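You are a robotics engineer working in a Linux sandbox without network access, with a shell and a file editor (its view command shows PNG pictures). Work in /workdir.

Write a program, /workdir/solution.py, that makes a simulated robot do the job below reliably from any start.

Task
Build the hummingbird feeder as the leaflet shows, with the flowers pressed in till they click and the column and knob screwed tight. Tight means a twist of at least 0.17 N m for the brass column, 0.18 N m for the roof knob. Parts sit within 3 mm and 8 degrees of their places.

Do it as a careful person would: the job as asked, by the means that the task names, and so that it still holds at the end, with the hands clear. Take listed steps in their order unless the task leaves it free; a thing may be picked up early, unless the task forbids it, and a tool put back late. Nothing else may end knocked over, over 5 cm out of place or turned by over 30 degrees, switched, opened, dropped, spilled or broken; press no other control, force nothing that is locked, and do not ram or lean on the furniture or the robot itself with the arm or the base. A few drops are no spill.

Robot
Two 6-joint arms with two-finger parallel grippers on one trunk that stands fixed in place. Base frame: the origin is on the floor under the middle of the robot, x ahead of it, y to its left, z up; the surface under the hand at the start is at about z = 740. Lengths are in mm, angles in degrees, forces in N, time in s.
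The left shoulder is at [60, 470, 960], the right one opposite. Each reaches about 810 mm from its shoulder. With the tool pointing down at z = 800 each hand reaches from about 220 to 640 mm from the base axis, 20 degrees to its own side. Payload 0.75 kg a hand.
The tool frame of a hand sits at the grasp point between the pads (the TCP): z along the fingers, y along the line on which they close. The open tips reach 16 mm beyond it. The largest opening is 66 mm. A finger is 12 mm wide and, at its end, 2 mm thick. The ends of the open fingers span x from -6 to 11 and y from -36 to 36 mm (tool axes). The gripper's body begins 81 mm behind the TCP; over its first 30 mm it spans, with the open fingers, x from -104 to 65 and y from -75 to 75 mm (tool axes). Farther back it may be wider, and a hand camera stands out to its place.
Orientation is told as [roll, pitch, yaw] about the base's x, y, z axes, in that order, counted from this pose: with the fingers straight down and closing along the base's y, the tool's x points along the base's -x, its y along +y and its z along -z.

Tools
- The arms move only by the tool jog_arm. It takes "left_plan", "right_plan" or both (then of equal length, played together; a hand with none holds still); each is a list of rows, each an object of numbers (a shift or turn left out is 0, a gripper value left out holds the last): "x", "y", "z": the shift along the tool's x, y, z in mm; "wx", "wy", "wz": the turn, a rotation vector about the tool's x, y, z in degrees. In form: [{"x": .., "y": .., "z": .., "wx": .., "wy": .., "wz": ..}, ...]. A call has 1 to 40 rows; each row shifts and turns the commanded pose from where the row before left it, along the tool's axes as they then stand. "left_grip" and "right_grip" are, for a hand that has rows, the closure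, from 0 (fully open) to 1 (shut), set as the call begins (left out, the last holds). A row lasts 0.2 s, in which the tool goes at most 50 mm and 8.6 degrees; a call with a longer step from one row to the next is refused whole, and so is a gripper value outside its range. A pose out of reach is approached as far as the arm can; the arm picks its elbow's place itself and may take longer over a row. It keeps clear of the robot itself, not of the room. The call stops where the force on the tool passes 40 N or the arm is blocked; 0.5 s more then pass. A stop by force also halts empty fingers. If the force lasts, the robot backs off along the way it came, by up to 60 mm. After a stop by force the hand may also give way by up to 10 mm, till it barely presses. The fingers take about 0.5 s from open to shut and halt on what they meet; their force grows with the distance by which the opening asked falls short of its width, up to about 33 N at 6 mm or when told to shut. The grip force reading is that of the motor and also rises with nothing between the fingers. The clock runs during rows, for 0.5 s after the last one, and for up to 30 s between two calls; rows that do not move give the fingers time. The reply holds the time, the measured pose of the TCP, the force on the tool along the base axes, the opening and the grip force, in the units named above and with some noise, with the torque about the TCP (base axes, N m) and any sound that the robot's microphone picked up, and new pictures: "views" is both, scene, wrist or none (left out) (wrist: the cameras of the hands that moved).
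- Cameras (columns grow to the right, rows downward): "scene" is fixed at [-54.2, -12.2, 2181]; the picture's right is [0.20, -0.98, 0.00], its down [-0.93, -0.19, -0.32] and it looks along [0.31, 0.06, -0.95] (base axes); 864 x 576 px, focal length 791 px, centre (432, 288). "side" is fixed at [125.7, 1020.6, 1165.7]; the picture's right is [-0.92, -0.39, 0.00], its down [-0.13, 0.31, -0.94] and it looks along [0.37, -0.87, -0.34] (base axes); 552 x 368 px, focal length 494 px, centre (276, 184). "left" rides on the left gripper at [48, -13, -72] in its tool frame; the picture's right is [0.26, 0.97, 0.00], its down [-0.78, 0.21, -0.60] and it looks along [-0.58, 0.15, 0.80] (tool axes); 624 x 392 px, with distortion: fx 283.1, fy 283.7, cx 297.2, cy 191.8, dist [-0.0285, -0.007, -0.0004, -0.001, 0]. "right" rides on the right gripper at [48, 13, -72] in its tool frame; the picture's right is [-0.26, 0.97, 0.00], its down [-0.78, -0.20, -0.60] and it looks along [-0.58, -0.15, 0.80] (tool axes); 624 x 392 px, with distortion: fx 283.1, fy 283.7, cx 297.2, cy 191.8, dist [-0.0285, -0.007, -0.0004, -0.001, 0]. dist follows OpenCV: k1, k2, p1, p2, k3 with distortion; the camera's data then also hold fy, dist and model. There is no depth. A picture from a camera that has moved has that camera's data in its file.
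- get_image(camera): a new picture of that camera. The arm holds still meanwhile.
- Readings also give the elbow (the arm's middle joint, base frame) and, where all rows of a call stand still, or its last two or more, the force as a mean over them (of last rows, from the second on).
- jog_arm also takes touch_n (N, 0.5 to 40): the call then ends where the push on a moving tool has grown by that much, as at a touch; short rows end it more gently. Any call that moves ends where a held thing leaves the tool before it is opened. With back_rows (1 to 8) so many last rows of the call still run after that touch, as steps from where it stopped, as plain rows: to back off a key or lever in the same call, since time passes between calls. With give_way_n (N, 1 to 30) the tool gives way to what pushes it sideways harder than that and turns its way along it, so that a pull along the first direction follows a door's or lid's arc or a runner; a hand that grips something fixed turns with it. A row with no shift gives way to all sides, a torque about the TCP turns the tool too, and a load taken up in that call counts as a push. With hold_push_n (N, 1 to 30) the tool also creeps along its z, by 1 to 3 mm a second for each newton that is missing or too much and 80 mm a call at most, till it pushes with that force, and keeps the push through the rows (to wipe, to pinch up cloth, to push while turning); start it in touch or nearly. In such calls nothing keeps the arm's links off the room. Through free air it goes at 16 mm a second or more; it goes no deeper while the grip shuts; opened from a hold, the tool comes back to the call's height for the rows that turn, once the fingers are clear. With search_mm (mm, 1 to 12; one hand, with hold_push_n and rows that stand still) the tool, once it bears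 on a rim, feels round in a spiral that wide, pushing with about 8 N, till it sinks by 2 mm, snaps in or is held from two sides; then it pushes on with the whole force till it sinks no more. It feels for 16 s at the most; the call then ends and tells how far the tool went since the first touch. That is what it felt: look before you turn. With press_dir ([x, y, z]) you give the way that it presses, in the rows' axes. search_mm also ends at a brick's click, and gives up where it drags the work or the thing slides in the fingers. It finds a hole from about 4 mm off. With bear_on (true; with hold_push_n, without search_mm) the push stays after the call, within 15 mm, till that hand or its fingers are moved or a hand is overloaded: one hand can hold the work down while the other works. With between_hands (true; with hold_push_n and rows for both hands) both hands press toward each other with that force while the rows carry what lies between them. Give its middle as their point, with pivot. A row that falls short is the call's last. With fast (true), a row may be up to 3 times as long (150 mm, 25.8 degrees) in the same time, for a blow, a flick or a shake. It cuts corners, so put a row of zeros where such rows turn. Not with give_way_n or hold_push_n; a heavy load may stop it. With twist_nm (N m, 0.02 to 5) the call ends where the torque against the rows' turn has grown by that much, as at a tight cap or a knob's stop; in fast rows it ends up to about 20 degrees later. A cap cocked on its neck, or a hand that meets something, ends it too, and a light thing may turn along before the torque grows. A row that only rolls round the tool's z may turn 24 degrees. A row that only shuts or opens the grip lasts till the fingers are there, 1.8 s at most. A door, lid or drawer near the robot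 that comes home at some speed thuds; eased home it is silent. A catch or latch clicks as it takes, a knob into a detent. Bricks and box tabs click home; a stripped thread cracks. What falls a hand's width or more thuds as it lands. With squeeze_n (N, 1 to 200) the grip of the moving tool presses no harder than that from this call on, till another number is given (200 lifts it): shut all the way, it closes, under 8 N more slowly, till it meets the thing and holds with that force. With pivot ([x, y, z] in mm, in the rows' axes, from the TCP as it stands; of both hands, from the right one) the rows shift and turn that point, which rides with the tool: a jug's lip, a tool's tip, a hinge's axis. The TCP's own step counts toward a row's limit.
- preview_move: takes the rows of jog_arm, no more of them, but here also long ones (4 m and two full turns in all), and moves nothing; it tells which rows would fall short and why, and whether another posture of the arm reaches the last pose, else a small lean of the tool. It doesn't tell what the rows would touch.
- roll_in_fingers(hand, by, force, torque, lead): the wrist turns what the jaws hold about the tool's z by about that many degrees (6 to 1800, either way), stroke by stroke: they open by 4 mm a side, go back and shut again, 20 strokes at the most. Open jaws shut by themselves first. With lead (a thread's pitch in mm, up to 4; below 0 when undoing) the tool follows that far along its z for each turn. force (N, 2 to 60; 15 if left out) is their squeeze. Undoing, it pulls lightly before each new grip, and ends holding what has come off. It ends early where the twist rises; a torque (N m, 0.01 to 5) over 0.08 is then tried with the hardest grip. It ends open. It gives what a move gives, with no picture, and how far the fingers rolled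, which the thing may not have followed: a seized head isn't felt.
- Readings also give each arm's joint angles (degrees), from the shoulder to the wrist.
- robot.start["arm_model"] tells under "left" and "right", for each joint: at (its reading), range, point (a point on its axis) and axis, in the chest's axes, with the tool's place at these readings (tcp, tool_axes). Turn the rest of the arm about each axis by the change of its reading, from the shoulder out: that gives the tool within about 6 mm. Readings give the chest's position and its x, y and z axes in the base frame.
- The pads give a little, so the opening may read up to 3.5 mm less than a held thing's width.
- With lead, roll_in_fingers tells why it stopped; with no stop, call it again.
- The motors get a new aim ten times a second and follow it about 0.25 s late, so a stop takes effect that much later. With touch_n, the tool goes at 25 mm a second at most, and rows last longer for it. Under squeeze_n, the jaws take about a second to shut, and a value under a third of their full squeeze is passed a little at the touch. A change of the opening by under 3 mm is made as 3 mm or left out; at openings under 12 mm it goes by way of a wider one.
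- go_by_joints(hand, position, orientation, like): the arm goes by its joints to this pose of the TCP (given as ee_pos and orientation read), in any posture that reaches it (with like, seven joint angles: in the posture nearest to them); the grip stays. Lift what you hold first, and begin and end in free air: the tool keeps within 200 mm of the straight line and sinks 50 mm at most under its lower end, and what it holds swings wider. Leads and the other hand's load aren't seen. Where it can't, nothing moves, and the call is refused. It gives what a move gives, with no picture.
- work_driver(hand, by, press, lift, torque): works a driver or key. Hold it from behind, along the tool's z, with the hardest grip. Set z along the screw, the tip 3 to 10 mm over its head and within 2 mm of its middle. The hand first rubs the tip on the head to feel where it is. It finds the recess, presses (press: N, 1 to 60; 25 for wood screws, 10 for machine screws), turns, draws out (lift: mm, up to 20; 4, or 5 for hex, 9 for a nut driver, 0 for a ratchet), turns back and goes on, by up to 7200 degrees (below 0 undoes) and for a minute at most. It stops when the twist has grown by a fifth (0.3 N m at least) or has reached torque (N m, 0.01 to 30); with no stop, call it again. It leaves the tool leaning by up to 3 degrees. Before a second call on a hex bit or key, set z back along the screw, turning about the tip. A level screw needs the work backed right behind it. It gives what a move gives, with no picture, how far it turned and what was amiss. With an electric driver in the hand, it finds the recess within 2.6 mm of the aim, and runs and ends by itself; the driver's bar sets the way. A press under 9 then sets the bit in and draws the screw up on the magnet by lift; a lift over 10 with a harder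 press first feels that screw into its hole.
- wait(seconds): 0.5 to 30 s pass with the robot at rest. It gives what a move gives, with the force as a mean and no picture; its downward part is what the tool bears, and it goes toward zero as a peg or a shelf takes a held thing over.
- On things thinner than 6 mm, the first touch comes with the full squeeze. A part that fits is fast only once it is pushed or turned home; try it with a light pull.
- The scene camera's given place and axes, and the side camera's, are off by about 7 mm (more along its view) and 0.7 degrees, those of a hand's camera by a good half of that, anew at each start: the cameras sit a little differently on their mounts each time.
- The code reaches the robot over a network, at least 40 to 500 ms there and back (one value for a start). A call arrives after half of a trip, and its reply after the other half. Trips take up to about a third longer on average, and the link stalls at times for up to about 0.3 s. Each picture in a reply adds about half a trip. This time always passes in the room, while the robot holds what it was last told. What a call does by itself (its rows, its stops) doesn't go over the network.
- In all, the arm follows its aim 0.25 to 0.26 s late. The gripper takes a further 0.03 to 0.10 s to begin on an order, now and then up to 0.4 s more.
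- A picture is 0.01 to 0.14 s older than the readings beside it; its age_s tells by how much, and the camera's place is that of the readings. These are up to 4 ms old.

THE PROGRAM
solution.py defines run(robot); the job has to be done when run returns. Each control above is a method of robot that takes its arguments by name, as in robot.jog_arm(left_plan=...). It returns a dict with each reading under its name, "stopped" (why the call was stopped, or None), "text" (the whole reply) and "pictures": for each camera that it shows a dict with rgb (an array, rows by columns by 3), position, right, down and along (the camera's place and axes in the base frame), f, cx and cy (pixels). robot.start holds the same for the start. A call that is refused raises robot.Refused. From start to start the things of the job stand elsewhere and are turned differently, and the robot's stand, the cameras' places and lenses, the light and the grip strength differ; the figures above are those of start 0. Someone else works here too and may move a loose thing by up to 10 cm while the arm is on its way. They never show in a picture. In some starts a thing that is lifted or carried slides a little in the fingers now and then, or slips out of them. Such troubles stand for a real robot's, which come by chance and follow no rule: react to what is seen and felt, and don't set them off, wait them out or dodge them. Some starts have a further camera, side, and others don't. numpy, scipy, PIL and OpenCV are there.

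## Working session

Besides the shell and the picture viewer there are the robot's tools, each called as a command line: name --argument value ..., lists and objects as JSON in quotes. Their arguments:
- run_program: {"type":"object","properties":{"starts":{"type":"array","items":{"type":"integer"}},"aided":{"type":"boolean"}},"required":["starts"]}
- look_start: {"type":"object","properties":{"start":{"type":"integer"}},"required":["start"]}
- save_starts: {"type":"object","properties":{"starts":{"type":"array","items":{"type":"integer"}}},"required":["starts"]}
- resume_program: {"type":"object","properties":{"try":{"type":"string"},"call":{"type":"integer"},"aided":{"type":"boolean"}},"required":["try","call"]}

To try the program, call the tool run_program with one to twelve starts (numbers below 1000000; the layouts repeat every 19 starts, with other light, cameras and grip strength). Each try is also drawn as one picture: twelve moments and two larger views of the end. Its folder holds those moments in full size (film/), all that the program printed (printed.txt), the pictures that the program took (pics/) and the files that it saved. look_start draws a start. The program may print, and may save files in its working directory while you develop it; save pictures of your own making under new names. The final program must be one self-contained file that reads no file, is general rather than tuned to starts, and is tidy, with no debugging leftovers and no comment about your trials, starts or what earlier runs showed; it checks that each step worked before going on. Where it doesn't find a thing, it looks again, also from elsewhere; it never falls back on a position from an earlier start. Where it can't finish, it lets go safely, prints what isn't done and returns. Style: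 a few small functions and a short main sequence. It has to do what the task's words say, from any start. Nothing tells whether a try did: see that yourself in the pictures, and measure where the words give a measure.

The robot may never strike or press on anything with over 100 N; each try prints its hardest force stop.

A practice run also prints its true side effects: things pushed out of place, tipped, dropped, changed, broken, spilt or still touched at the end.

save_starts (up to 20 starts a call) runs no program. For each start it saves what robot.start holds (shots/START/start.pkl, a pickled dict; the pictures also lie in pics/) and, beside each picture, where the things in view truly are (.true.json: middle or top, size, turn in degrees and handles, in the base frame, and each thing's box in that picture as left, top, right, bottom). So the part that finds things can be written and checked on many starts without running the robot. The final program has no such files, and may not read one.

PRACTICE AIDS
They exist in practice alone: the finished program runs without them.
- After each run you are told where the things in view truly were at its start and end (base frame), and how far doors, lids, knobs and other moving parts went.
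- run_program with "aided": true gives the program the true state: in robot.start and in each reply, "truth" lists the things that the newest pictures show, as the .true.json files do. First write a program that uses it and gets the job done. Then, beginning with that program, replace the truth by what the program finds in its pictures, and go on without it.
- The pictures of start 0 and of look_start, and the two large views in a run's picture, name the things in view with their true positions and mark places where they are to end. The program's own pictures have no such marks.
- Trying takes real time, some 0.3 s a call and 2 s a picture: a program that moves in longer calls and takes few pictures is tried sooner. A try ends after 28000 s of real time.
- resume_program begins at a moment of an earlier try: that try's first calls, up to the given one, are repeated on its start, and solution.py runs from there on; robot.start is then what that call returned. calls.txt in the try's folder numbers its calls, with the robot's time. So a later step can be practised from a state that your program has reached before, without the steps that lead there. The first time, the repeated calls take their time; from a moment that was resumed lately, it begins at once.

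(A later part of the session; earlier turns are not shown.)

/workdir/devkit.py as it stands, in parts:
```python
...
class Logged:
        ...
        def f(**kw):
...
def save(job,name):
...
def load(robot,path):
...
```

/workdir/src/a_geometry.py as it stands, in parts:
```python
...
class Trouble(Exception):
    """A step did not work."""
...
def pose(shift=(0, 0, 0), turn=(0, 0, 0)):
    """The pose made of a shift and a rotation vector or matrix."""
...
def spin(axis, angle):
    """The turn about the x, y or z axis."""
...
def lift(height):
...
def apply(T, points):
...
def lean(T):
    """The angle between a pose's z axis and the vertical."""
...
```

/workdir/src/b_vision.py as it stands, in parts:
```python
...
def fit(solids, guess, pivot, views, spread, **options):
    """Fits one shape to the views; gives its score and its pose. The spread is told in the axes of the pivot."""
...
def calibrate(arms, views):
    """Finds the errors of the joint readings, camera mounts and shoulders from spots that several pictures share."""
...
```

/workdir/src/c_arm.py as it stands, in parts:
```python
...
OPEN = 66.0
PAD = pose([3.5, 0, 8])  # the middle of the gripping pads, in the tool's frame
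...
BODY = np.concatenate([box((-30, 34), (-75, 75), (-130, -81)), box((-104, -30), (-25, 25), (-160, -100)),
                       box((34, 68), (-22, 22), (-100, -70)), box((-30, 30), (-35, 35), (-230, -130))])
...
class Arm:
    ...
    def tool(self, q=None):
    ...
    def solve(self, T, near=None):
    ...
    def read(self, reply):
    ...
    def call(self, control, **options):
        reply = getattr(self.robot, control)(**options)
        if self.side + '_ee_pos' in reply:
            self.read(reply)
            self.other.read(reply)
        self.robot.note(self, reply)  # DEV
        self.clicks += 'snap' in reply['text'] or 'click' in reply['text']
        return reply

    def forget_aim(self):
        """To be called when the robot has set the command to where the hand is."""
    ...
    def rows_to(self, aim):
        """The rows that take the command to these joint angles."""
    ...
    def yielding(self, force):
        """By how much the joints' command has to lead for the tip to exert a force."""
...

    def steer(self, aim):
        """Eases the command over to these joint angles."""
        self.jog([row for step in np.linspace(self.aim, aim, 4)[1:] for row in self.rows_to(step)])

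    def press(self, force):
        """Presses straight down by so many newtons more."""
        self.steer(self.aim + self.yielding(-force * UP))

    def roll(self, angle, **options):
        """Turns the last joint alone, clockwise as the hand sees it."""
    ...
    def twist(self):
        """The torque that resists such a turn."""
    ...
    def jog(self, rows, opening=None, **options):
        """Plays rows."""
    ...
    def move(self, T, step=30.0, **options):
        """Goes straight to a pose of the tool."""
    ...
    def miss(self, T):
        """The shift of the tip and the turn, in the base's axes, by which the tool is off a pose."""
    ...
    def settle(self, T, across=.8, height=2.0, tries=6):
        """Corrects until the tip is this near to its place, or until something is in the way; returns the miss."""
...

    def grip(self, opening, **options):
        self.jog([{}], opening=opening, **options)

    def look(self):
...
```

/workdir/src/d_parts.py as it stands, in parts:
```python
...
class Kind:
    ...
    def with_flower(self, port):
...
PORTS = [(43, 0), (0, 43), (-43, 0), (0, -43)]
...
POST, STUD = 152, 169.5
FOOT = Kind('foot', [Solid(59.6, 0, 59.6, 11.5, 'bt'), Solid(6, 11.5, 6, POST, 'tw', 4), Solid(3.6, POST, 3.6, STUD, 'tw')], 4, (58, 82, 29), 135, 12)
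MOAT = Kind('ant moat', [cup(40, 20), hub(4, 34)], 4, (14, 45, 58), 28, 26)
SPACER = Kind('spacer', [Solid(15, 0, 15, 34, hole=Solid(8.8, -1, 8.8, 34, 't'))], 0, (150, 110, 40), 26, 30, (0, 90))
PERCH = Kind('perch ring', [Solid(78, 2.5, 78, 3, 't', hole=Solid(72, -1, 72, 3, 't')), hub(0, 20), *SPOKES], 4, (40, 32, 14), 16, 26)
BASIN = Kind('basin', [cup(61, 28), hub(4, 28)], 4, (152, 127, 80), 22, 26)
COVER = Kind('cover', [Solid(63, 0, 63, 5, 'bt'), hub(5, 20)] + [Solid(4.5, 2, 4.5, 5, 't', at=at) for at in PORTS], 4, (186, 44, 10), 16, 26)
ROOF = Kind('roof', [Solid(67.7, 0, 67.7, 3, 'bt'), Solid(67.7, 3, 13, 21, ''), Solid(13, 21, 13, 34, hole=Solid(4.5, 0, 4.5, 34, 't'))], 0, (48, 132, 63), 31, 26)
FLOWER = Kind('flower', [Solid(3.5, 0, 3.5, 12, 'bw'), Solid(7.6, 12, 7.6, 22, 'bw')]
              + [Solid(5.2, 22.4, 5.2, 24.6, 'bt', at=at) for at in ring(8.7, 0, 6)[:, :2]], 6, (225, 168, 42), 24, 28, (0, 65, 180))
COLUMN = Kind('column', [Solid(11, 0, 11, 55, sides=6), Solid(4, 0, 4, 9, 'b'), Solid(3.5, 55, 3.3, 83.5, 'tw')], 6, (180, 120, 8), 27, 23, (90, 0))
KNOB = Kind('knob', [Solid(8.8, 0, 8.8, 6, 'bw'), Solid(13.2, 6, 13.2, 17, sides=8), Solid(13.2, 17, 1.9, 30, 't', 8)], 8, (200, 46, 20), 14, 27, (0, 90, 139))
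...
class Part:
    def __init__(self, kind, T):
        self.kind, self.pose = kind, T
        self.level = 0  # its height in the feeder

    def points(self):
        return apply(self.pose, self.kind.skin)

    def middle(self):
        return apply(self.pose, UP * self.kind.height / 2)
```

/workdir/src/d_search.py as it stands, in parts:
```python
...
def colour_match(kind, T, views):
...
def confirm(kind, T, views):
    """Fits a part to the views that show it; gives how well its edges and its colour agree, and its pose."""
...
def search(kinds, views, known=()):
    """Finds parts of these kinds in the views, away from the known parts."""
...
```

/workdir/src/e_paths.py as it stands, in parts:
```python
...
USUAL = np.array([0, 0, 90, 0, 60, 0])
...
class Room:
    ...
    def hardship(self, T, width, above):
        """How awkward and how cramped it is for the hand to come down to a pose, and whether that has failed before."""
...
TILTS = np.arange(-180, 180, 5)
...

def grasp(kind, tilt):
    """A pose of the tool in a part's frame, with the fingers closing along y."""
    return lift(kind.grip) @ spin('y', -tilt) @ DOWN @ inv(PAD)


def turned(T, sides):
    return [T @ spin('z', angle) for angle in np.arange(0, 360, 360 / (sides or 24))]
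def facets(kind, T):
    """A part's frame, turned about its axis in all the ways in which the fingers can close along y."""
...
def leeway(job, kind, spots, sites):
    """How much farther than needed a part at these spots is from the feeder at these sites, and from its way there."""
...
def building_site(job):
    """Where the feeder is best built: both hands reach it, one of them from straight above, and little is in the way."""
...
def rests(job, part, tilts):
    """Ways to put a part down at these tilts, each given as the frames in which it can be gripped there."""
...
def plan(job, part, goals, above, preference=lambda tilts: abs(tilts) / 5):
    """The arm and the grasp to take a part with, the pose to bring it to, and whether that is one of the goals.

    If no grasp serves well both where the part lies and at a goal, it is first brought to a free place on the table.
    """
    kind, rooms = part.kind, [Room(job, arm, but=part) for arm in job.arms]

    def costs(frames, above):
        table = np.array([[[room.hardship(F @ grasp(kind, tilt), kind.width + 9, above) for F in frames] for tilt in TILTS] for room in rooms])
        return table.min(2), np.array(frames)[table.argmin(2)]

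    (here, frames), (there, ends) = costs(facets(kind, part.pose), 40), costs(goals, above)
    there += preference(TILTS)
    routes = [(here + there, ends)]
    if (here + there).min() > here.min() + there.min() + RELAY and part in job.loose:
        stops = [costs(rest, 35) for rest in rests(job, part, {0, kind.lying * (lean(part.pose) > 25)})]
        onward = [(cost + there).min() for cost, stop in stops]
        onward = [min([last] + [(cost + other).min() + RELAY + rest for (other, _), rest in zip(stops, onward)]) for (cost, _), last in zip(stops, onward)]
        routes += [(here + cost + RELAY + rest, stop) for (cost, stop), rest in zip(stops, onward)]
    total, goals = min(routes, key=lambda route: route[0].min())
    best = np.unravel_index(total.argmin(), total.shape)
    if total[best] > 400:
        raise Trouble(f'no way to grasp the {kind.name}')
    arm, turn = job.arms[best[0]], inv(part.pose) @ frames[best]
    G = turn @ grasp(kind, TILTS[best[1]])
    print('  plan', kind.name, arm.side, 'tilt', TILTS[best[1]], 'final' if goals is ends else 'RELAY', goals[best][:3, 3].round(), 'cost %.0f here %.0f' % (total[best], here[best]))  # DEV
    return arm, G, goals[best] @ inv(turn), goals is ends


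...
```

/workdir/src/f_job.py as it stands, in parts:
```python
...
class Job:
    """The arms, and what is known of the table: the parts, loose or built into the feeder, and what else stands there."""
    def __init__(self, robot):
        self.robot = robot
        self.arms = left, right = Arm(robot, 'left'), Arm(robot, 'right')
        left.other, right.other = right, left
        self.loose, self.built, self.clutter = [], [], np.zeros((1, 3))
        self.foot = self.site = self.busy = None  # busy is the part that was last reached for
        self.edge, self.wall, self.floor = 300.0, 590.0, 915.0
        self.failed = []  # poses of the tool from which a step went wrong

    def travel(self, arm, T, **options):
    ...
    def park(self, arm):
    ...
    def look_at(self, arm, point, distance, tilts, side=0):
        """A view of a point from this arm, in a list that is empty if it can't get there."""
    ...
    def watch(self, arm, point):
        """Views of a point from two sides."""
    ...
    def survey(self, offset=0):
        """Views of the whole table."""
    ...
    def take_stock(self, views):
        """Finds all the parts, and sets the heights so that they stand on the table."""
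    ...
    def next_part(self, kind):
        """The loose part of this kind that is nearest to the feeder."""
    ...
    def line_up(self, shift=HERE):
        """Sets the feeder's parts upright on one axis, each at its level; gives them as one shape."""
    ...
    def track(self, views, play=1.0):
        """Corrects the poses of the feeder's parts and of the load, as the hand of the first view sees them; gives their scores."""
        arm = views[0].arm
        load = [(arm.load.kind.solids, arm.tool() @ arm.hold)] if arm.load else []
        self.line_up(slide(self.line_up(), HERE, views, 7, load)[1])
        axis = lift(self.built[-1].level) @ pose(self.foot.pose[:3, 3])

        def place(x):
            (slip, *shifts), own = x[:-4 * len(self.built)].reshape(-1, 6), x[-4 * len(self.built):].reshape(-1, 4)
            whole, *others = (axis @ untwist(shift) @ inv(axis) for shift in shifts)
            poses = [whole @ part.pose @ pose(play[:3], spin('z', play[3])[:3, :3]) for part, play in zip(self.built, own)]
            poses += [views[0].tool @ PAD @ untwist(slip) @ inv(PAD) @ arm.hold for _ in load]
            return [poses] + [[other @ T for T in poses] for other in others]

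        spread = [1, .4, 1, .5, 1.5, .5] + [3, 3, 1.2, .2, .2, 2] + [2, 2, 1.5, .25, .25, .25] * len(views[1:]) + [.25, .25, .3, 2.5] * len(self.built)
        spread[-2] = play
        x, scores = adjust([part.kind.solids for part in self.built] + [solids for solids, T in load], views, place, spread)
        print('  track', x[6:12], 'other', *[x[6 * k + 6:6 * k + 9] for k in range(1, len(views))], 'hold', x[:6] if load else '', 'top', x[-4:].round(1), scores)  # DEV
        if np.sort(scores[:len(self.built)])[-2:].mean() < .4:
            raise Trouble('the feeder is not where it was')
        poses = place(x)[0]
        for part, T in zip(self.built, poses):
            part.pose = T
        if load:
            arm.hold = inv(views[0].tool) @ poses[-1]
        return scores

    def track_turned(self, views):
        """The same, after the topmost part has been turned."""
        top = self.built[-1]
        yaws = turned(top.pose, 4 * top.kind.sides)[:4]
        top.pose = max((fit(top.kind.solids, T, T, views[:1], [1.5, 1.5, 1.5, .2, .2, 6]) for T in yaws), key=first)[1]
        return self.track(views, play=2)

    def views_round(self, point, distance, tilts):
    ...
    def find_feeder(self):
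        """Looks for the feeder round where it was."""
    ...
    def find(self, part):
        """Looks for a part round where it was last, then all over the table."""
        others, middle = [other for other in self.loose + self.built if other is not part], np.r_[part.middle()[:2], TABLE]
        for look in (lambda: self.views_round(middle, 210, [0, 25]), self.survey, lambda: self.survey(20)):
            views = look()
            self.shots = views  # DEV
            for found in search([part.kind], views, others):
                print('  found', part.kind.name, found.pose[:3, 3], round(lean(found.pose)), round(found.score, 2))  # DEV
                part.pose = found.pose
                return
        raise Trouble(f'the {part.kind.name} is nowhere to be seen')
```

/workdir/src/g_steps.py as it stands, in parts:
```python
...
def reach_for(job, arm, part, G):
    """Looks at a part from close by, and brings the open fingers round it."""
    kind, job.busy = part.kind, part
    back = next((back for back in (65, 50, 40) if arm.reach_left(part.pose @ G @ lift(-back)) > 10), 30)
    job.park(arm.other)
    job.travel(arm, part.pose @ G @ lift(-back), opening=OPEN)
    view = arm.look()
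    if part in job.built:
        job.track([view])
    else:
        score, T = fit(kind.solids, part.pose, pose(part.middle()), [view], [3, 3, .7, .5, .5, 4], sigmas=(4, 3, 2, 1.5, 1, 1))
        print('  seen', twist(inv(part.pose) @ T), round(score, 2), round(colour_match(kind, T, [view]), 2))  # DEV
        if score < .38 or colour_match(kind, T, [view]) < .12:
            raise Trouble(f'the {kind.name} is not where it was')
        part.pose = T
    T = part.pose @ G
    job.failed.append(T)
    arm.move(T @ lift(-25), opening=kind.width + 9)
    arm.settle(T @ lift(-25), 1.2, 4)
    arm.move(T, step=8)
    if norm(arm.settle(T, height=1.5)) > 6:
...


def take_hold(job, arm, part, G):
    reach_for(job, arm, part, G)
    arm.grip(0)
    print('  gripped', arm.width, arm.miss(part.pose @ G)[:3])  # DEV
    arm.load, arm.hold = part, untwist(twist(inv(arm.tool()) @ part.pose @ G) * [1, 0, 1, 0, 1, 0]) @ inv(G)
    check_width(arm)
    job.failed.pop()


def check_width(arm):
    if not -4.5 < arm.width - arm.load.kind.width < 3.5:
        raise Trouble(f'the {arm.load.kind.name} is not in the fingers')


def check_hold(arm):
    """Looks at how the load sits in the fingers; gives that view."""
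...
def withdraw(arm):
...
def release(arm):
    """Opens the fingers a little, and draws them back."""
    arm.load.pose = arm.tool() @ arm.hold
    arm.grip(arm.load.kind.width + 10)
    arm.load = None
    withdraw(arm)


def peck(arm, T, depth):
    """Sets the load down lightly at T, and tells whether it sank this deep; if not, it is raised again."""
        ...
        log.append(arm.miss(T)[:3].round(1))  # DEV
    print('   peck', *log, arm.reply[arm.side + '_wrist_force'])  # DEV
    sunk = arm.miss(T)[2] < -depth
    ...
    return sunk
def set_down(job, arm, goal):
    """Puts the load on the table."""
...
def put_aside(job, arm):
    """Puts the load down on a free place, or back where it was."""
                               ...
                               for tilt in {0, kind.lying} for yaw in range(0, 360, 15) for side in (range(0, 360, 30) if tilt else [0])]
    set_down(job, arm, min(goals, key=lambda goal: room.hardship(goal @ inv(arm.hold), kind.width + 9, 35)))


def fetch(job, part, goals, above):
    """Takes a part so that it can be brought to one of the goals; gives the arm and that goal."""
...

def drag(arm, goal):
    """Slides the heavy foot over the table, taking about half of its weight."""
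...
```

```bash
cd /workdir
python - <<'E'
def sub(f,a,b,n=1):
    s=open(f).read(); assert s.count(a)==n,(f,a,s.count(a)); open(f,'w').write(s.replace(a,b))
# parts
sub('src/d_parts.py','''        self.level = 0  # its height in the feeder
''','''        self.level = 0  # its height in the feeder
        self.haunts = []  # poses on the feeder to which it was last being brought

    @property
    def upturned(self):
        return self.kind is FLOWER and lean(self.pose) > 160

    @property
    def width(self):
        return 15 if self.upturned else self.kind.width

    def grasp(self, tilt):
        """A pose of the tool in the part's frame, with the fingers closing along y."""
        return lift(11 if self.upturned else self.kind.grip) @ spin('y', -tilt) @ DOWN @ inv(PAD)
''')
sub('src/e_paths.py','''def grasp(kind, tilt):
    """A pose of the tool in a part's frame, with the fingers closing along y."""
    return lift(kind.grip) @ spin('y', -tilt) @ DOWN @ inv(PAD)


''','')
sub('src/e_paths.py','room.hardship(F @ grasp(kind, tilt), kind.width + 9, above)','room.hardship(F @ part.grasp(tilt), part.width + 9, above)')
sub('src/e_paths.py','G = turn @ grasp(kind, TILTS[best[1]])','G = turn @ part.grasp(TILTS[best[1]])')
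sub('src/c_arm.py','''    def grip(self, opening, **options):
        self.jog([{}], opening=opening, **options)''','''    def grip(self, opening, squeeze=200):
        self.jog([{}], opening=opening, squeeze_n=squeeze)''')
sub('src/c_arm.py','''        reply = getattr(self.robot, control)(**options)
''','''        try:
            reply = getattr(self.robot, control)(**options)
        except self.robot.Refused as refusal:
            self.forget_aim()
            raise Trouble(f'the robot refused: {refusal}')
''')
sub('src/f_job.py','''            self.shots = views  # DEV
            for found in search([part.kind], views, others):''','''            self.shots = views  # DEV
            score, T = max((confirm(part.kind, self.foot.pose @ T, views) for T in part.haunts), key=first, default=(0, None))
            print('  on the feeder?', round(score, 2))  # DEV
            if score > .4:
                part.pose = T
                return
            for found in search([part.kind], views, others):''')
s=open('src/g_steps.py').read()
s=s.replace('opening=kind.width + 9','opening=part.width + 9').replace('arm.width - arm.load.kind.width < 3.5','arm.width - arm.load.width < 3.5').replace('if not -4.5 <','if not -5.5 <')
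s=s.replace('''    arm.load.pose = arm.tool() @ arm.hold
    arm.grip(arm.load.kind.width + 10)
    arm.load = None
''','''    arm.load.pose, arm.load = arm.tool() @ arm.hold, None
    arm.grip(arm.width + 11)
''')
s=s.replace('room.hardship(goal @ inv(arm.hold), kind.width + 9, 35)','room.hardship(goal @ inv(arm.hold), arm.width + 10, 35)')
i,j=s.index('def fetch'),s.index('def drag')
s=s[:i]+'''def pick_up(job, part, goals, above):
    """Lifts a part; gives the arm, where to bring it, and whether that is one of the goals."""
    arm, G, goal, final = plan(job, part, goals, above)
    take_hold(job, arm, part, G)
    arm.move(lift(45) @ arm.tool())
    check_width(arm)
    return arm, goal, final


def fetch(job, part, goals, above):
    """Takes a part so that it can be brought to one of the goals; gives the arm and that goal."""
    for _ in range(5):
        upturned = part.upturned
        arm, goal, final = pick_up(job, part, sum(rests(job, part, [100]), []) if upturned else goals, 35 if upturned else above)
        if final and not upturned:
            return arm, goal
        set_down(job, arm, goal)
        if upturned:
            job.find(part)
    raise Trouble(f'the {part.kind.name} does not come to hand')


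def insert(job, part, base, seats, entry):
    """Brings a part over one of some seats on a part of the feeder, and gets it in where they meet, `entry` higher.

    Gives the arm and the seat.
    """
    seat = min(seats, key=lambda seat: norm(twist(inv(base.pose @ seat) @ part.pose)[3:]))
    off = twist(inv(base.pose @ seat) @ part.pose)
    if norm(off[:2]) < 4 and -4 < off[2] < entry and norm(off[3:]) < 20:
        arm, G, _, _ = plan(job, part, [part.pose], 10)
        take_hold(job, arm, part, G)
        return arm, seat
    arm, goal = fetch(job, part, [lift(8) @ base.pose @ seat for seat in seats], entry + 28)
    seat = inv(base.pose) @ lift(-8) @ goal
    part.haunts = [inv(job.foot.pose) @ base.pose @ lift(height) @ seat for height in np.arange(0, entry, 5)]
    job.travel(arm, lift(entry + 36) @ base.pose @ seat @ inv(arm.hold))
    for _ in range(3):
        views = [check_hold(arm)] + job.watch(arm.other, (base.pose @ seat)[:3, 3] + (entry + 10) * UP)
        job.shots = views  # DEV
        job.track(views)
        T = lift(entry) @ base.pose @ seat @ inv(arm.hold)
        arm.settle(lift(24) @ T, 1.2, 4)
        arm.move(lift(6) @ T, step=4)
        if any(peck(arm, pose(.5 * k ** .5 * spin('z', 137.5 * k)[:3, 0]) @ T, 3) for k in range(10)):
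            return arm, seat
        arm.move(lift(36) @ T, step=5)
    raise Trouble(f'the {part.kind.name} does not go in')


'''+s[j:]
open('src/g_steps.py','w').write(s)
E
cat > src/h_build.py <<'E'
from g_steps import *  # BUILD


# ---------------------------------------------------------------- the steps of the leaflet

PITCH = 1.25
TIGHT = .36  # N m as read, of which the wrist's friction takes a part


def look_round(job):
    for offset in (0, 20, -15):
        views = job.survey(offset)
        if calibrate(job.arms, views) and job.take_stock(views):
            job.views = views  # DEV
            return
    raise Trouble('not all parts were found')


def place_foot(job):
    """Clears a site at which a hand can screw from straight above, and slides the foot there."""
    foot, job.site = job.foot, building_site(job)
    for part in job.loose:
        if leeway(job, part.kind, part.middle()[:2], job.site[None]) < 0:
            goals = sum(rests(job, part, [part.kind.lying * (lean(part.pose) > 25)]), [])
            set_down(job, *fetch(job, part, goals, 35))
    arm, G, goal, _ = plan(job, foot, facets(FOOT, pose([*job.site, TABLE], 45 * UP)), 10, lambda tilts: abs(tilts - 30))
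    take_hold(job, arm, foot, G)
    drag(arm, goal)
    release(arm)
    job.track([arm.look()] + job.look_at(arm.other, apply(foot.pose, 130 * UP), 120, [40]))
    if norm(foot.pose[:2, 3] - job.site) > 12:
        raise Trouble('the foot is not at its site')


def put_on(job, kind, entry, level):
    """Lowers a part with a hole over the post or a stud, from the height at which it enters to its level."""
    part = job.next_part(kind)
    arm, seat = insert(job, part, job.foot, turned(lift(level), 4 * (kind.sides == 4)), entry - level)
    T = job.foot.pose @ seat @ inv(arm.hold)
    T, height = pose([*arm.miss(T)[:2], 0]) @ T, arm.miss(T)[2]
    body = apply(inv(arm.hold), BODY)
    low = max(1, STUD + 6 - level - body[norm(body[:, :2], axis=1) < 20, 2].min(initial=999))
    for height in np.linspace(height, low, 2 + int(abs(height - low) / 25))[1:]:
        arm.move(lift(height) @ T, step=5)
    print('  lowered', round(low), arm.miss(T), arm.reply[arm.side + '_wrist_force'])  # DEV
    release(arm)
    job.add(part, level, [arm.look(), arm.other.look()])


def press_in(job, port):
    """Presses a flower into a port of the cover until it clicks."""
    part, cover = job.next_part(FLOWER), job.built[-1]
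    arm, seat = insert(job, part, cover, turned(pose([*port, -7]), 0), 12)
    resting, T = arm.aim, arm.tool()
    for _ in range(14):
        if arm.clicks or arm.reply['stopped']:
            break
        arm.press(3.5)
        print('   press', arm.miss(T)[:3], arm.reply[arm.side + '_wrist_force'])  # DEV
    if arm.clicks:
        job.loose.remove(part)
        cover.kind = cover.kind.with_flower(port)
    if not arm.reply['stopped']:
        arm.steer(resting)
    release(arm)
    if part in job.loose:
        raise Trouble('the flower does not click')


def wound_back(arm, part):
    """The grasp along a part's axis from which the wrist has half a turn ahead of it."""
    grasps = [inv(part.pose) @ F @ part.grasp(0) @ pose([PAD[0, 3], 0, 0]) for F in facets(part.kind, part.pose)]
    return min(grasps, key=lambda G: abs(arm.solve(part.pose @ G, USUAL)[5] + 90))


def tighten(arm):
    """Turns on in small steps with the hardest grip; tells whether it is tight. The whole feeder may turn before TIGHT is read."""
    arm.grip(0)
    twists = [0, 0, 0]
    while len(twists) < 36 and np.mean(twists[-3:]) < TIGHT:
        arm.roll(3)
        twists.append(arm.twist())
    print('   tighten', np.round(twists[3:], 2))  # DEV
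    return len(twists) < 36 or np.mean(twists[-6:]) > .75 * TIGHT


def screw_down(job, level):
    """Screws the topmost part down to its level, half a turn at a time, and tightens it."""
    part, snug = job.built[-1], False
    arm = min(job.arms, key=lambda arm: norm(part.pose[:2, 3] - arm.shoulder[:2]))
    reach_for(job, arm, part, wound_back(arm, part))
    for _ in range(24):
        start, tight = arm.q[5], snug and tighten(arm)
        if not snug:
            arm.grip(0, squeeze=12)
            arm.roll(180, twist_nm=.12)
        print('   stroke', (arm.q[5] - start).round(), (arm.tool() @ lift(8))[:3, 3] - part.pose[:3, 3], arm.width, arm.twist().round(2))  # DEV
        snug = bool(arm.reply['stopped']) or arm.twist() > .15
        part.level = max(level, part.level - PITCH * (arm.q[5] - start) / 360)
        arm.grip(part.width + 11)
        if tight:
            withdraw(arm)
            part.level = level
            return job.check_top([arm.look()] + job.look_at(arm.other, part.middle(), 120, [45, 55]))
        arm.roll(-90 - arm.q[5])
        job.track_turned([arm.look()])
        arm.settle(part.pose @ wound_back(arm, part), 1, 2, tries=4)
    raise Trouble(f'the {part.kind.name} does not get tight')


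STEPS = [('foot', place_foot), ('ant moat', put_on, MOAT, POST, 18), ('spacer', put_on, SPACER, POST, 52), ('perch ring', put_on, PERCH, POST, 86),
         ('basin', put_on, BASIN, POST, 106), ('cover', put_on, COVER, POST, 134), *[('flower', press_in, port) for port in PORTS],
         ('column', put_on, COLUMN, STUD, 160), ('screwing the column', screw_down, 154), ('roof', put_on, ROOF, 221, 192),
         ('knob', put_on, KNOB, 238, 233), ('screwing the knob', screw_down, 226)]


# ---------------------------------------------------------------- the main sequence

def back_off(job):
    """Takes both hands out of the way, and puts down what they hold."""
    for arm in job.arms:
        if arm.load and (arm.load in job.built or arm.width < arm.load.width - 6 or job.engaged(arm.tool() @ arm.hold, arm.load)):
            arm.load = None
        if not arm.load:
            arm.grip(min(OPEN, arm.width + 10))
        arm.move(lift(np.clip(TABLE + 290 - arm.tool()[2, 3], 0, 60)) @ arm.tool(), step=10)
        if not arm.load:
            arm.grip(OPEN)
    for arm in job.arms:
        if arm.load:
            job.park(arm.other)
            put_aside(job, arm)


def attempt(job, step, *details):
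    """Does a step; after trouble, looks where things are now and tries again."""
    for tries in range(6):
        loose = len(job.loose)
        try:
            if tries:
                back_off(job)
                job.find_feeder()
                if job.busy in job.loose:
                    job.find(job.busy)
            return step(job, *details)
        except Trouble as trouble:
            print('Trouble:', trouble)
            print('TROUBLE at call', job.robot.n)  # DEV
            if len(job.loose) < loose:
                return attempt(job, back_off)
    raise Trouble('this step keeps going wrong')


def clear_hands(job):
    for arm in job.arms:
        try:
            if arm.load:
                put_aside(job, arm)
            job.park(arm)
        except Trouble as trouble:
            print('Trouble:', trouble)


def run(robot):
    job, steps = Job(robot), list(STEPS)
    try:
        look_round(job)
        save(job, 'survey')  # DEV
        while steps:
            attempt(job, *steps[0][1:])
            steps.pop(0)
            save(job, len(STEPS) - len(steps))  # DEV
        print('The feeder is built.')
    except Trouble as trouble:
        print(f'Giving up, as {trouble}. Not done:', ', '.join(step[0] for step in steps))
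    clear_hands(job)
E
python - <<'E'
def sub(f,a,b,n=1):
    s=open(f).read(); assert s.count(a)==n,(f,a,s.count(a)); open(f,'w').write(s.replace(a,b))
sub('/workdir/src/f_job.py','''        top = self.built[-1]
        yaws = turned(top.pose, 4 * top.kind.sides)[:4]
        top.pose = max((fit(top.kind.solids, T, T, views[:1], [1.5, 1.5, 1.5, .2, .2, 6]) for T in yaws), key=first)[1]
        return self.track(views, play=2)
''','''        self.line_up()
        top = self.built[-1]
        if top.kind.sides > 4:
            yaws = turned(top.pose, 4 * top.kind.sides)[:4]
            top.pose = max((fit(top.kind.solids, T, T, views[:1], [1.5, 1.5, 1.5, .2, .2, 6]) for T in yaws), key=first)[1]
        return self.track(views, play=2)

    def check_top(self, views):
        """Makes sure that the topmost part is at its level."""
        score, top = self.track_turned(views)[-1], self.built[-1]
        print('  top', round(score, 2), round(colour_match(top.kind, top.pose, views), 2), (top.pose[2, 3] - self.foot.pose[2, 3] - top.level).round(1))  # DEV
        if score < .3 or colour_match(top.kind, top.pose, views) < .12 or top.pose[2, 3] - self.foot.pose[2, 3] - top.level > 3:
            raise Trouble(f'the {top.kind.name} does not sit at its place')

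    def add(self, part, level, views):
        """Counts a part as built in, if it is seen to be at its level."""
        self.built.append(part)
        part.level = level
        try:
            self.check_top(views)
        except Trouble:
            self.built.pop()
            raise
        self.loose.remove(part)

    def engaged(self, T, part):
        """Whether a part at this pose is on its post or in its hole."""
        return any(norm((self.foot.pose @ haunt - T)[:3, 3]) < 4.5 for haunt in part.haunts) and lean(T) < 15
''')
sub('/workdir/src/g_steps.py','''    seat = min(seats, key=lambda seat: norm(twist(inv(base.pose @ seat) @ part.pose)[3:]))
    off = twist(inv(base.pose @ seat) @ part.pose)
    if norm(off[:2]) < 4 and -4 < off[2] < entry and norm(off[3:]) < 20:
        arm, G, _, _ = plan(job, part, [part.pose], 10)
        take_hold(job, arm, part, G)
        return arm, seat
''','''    if job.engaged(part.pose, part):
        arm, G, _, _ = plan(job, part, [part.pose], 10)
        take_hold(job, arm, part, G)
        return arm, min(seats, key=lambda seat: norm((base.pose @ seat - part.pose)[:3, :3]))
''')
sub('/workdir/src/g_steps.py','for height in np.arange(0, entry, 5)]','for height in np.arange(0, entry - 4, 5)]')
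sub('/workdir/src/g_steps.py','''    arm.grip(0)
    print('  gripped\'''','''    arm.grip(0)
    arm.clicks = 0
    print('  gripped\'''')
sub('/workdir/src/c_arm.py','''    def steer(self, aim):
        """Eases the command over to these joint angles."""
        self.jog([row for step in np.linspace(self.aim, aim, 4)[1:] for row in self.rows_to(step)])

    def press(self, force):
        """Presses straight down by so many newtons more."""
        self.steer(self.aim + self.yielding(-force * UP))
''','''    def steer(self, aim):
        """Eases the command over to these joint angles."""
        self.jog([row for step in np.linspace(self.aim, aim, 4)[1:] for row in self.rows_to(step)])

    def press(self, force):
        """Presses straight down by so many newtons more."""
        self.steer(self.aim + self.yielding(-force * UP))
''')
sub('/workdir/src/h_build.py','''    for _ in range(14):
        if arm.clicks or arm.reply['stopped']:
            break
        arm.press(3.5)
        print('   press', arm.miss(T)[:3], arm.reply[arm.side + '_wrist_force'])  # DEV
    if arm.clicks:
        job.loose.remove(part)
        cover.kind = cover.kind.with_flower(port)
    if not arm.reply['stopped']:
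        arm.steer(resting)
    release(arm)
    if part in job.loose:
        raise Trouble('the flower does not click')
''','''    try:
        for _ in range(14):
            if not arm.clicks:
                arm.press(3.5)
                print('   press', arm.miss(T)[:3], arm.reply[arm.side + '_wrist_force'])  # DEV
    finally:
        if arm.clicks:
            job.loose.remove(part)
            cover.kind = cover.kind.with_flower(port)
    arm.steer(resting)
    release(arm)
    if not arm.clicks:
        raise Trouble('the flower does not click')
''')
E
cat > exp.py <<'E'
from devkit import *
from h_build import *
import h_build,contextlib,traceback
h_build.save=save
def tr(R,name): return [(t['centre'],t['yaw'],t['tilt']) for t in R.truth if name in t['name']]
def quiet(f):
    with open('log.txt','w',buffering=1) as o, contextlib.redirect_stdout(o):
        try: f()
        except Exception: traceback.print_exc(file=o)
    L=open('log.txt').read().split('\n')
    print(*[l[:110] for l in L if l.startswith(('Trouble','Giving','The feeder')) or 'Error' in l][-8:],sep='\n')
def go_on(robot,path,n=None):
    R=Logged(robot);job=load(R,path)
    for a in job.arms: a.read(robot.start)
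    k=path.split('_')[-1][:-4];k=0 if k=='survey' else int(k)
    for i,step in list(enumerate(STEPS))[k:n]:
        attempt(job,*step[1:]);save(job,i+1)
    clear_hands(job)
E
cat > dev.py <<'E'
import sys
sys.path.insert(0,'/workdir')
from exp import *
def run(robot):
    quiet(lambda: h_build.run(Logged(robot)))
E
cp dev.py solution.py; python -c "import solution"; cat t4.py
```

```text
from sw import *
def mk(n):
    old=J(n);job=Job.__new__(Job);job.arms=old.arms;parts=found(n);job.foot=parts[0];job.built=parts[:1];job.loose=parts[1:];job.clutter=clutter(old.views,parts);job.floor=CRUISE;job.failed=[]
    job.edge=min(p.middle()[0] for p in parts)-20;job.wall=max(p.points()[:,0].max() for p in parts)+20
    return job
for n in sys.argv[1:]:
    if os.path.exists(f'/tmp/job{n}.pkl'): job=load(None,f'/tmp/job{n}.pkl')
    else:
        job=mk(int(n));job.robot=type('R',(),dict(n=0,clock=0))();job.views=None
        for a in job.arms: a.robot=job.robot
        os.chdir('/tmp');save(job,'x');os.rename('state_x.pkl',f'job{n}.pkl');os.chdir('/workdir')
    print('== start',n,round(job.edge),round(job.wall));f=job.foot
    def go(p,goals,above):
        t=time.time()
        for k in range(4):
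            arm,G,goal,final=plan(job,p,goals,above);p.pose=goal
            if final: break
        if time.time()-t>4: print('   t',round(time.time()-t))
    job.site=building_site(job)
    for p in job.loose:
        if leeway(job,p.kind,p.middle()[:2],job.site[None])<0: print('  clear',p.middle().round(),end='');go(p,sum(rests(job,p,[p.kind.lying*(lean(p.pose)>25)]),[]),35)
    goal=pose([*job.site,f.pose[2,3]],(45+90*np.floor(bearing(f.pose[:,0])/90))*UP)
    plan(job,f,facets(FOOT,goal),10,lambda t:abs(t-30));f.pose=goal
    def on(kind,seats,above):
        p=job.next_part(kind);go(p,[lift(8)@f.pose@s for s in seats],above);p.pose=lift(-8)@p.pose;job.loose.remove(p);job.built.append(p)
    for kind,level in((MOAT,18),(SPACER,52),(PERCH,86),(BASIN,106),(COVER,134)): on(kind,turned(lift(level),kind.sides),POST-level+32)
    for at in PORTS: on(FLOWER,turned(pose([*at,127]),0),32)
    on(COLUMN,turned(lift(160),0),30);on(ROOF,turned(lift(192),0),49);on(KNOB,turned(lift(232),0),26)
```

```bash
cd /workdir; python - <<'E'
def sub(f,a,b,n=1):
    s=open(f).read(); assert s.count(a)==n,(f,a,s.count(a)); open(f,'w').write(s.replace(a,b))
sub('src/d_parts.py','''        self.haunts = []  # poses on the feeder to which it was last being brought
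''','')
sub('src/f_job.py','''        self.failed = []  # poses''','''        self.slot = []  # where the busy part is to go: poses along its post or hole, in the foot's frame
        self.failed = []  # poses''')
sub('src/f_job.py','''    def engaged(self, T, part):
        """Whether a part at this pose is on its post or in its hole."""
        return any(norm((self.foot.pose @ haunt - T)[:3, 3]) < 4.5 for haunt in part.haunts) and lean(T) < 15''','''    def engaged(self, T):
        """Whether the busy part, at this pose, is on its post or in its hole."""
        return any(norm((self.foot.pose @ place - T)[:3, 3]) < 4.5 for place in self.slot) and lean(T) < 15''')
sub('src/f_job.py','for T in part.haunts)','for T in self.slot)')
sub('src/g_steps.py','job.engaged(part.pose, part)','job.engaged(part.pose)')
sub('src/g_steps.py','part.haunts = [','job.slot = [')
sub('src/h_build.py','job.engaged(arm.tool() @ arm.hold, arm.load)','job.engaged(arm.tool() @ arm.hold)')
sub('src/h_build.py','''    for tries in range(6):
        loose = len(job.loose)
        try:''','''    job.slot, loose = [], len(job.loose)
    for tries in range(6):
        try:''')
E
python -c "import solution"
```

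```text
(no output)
```

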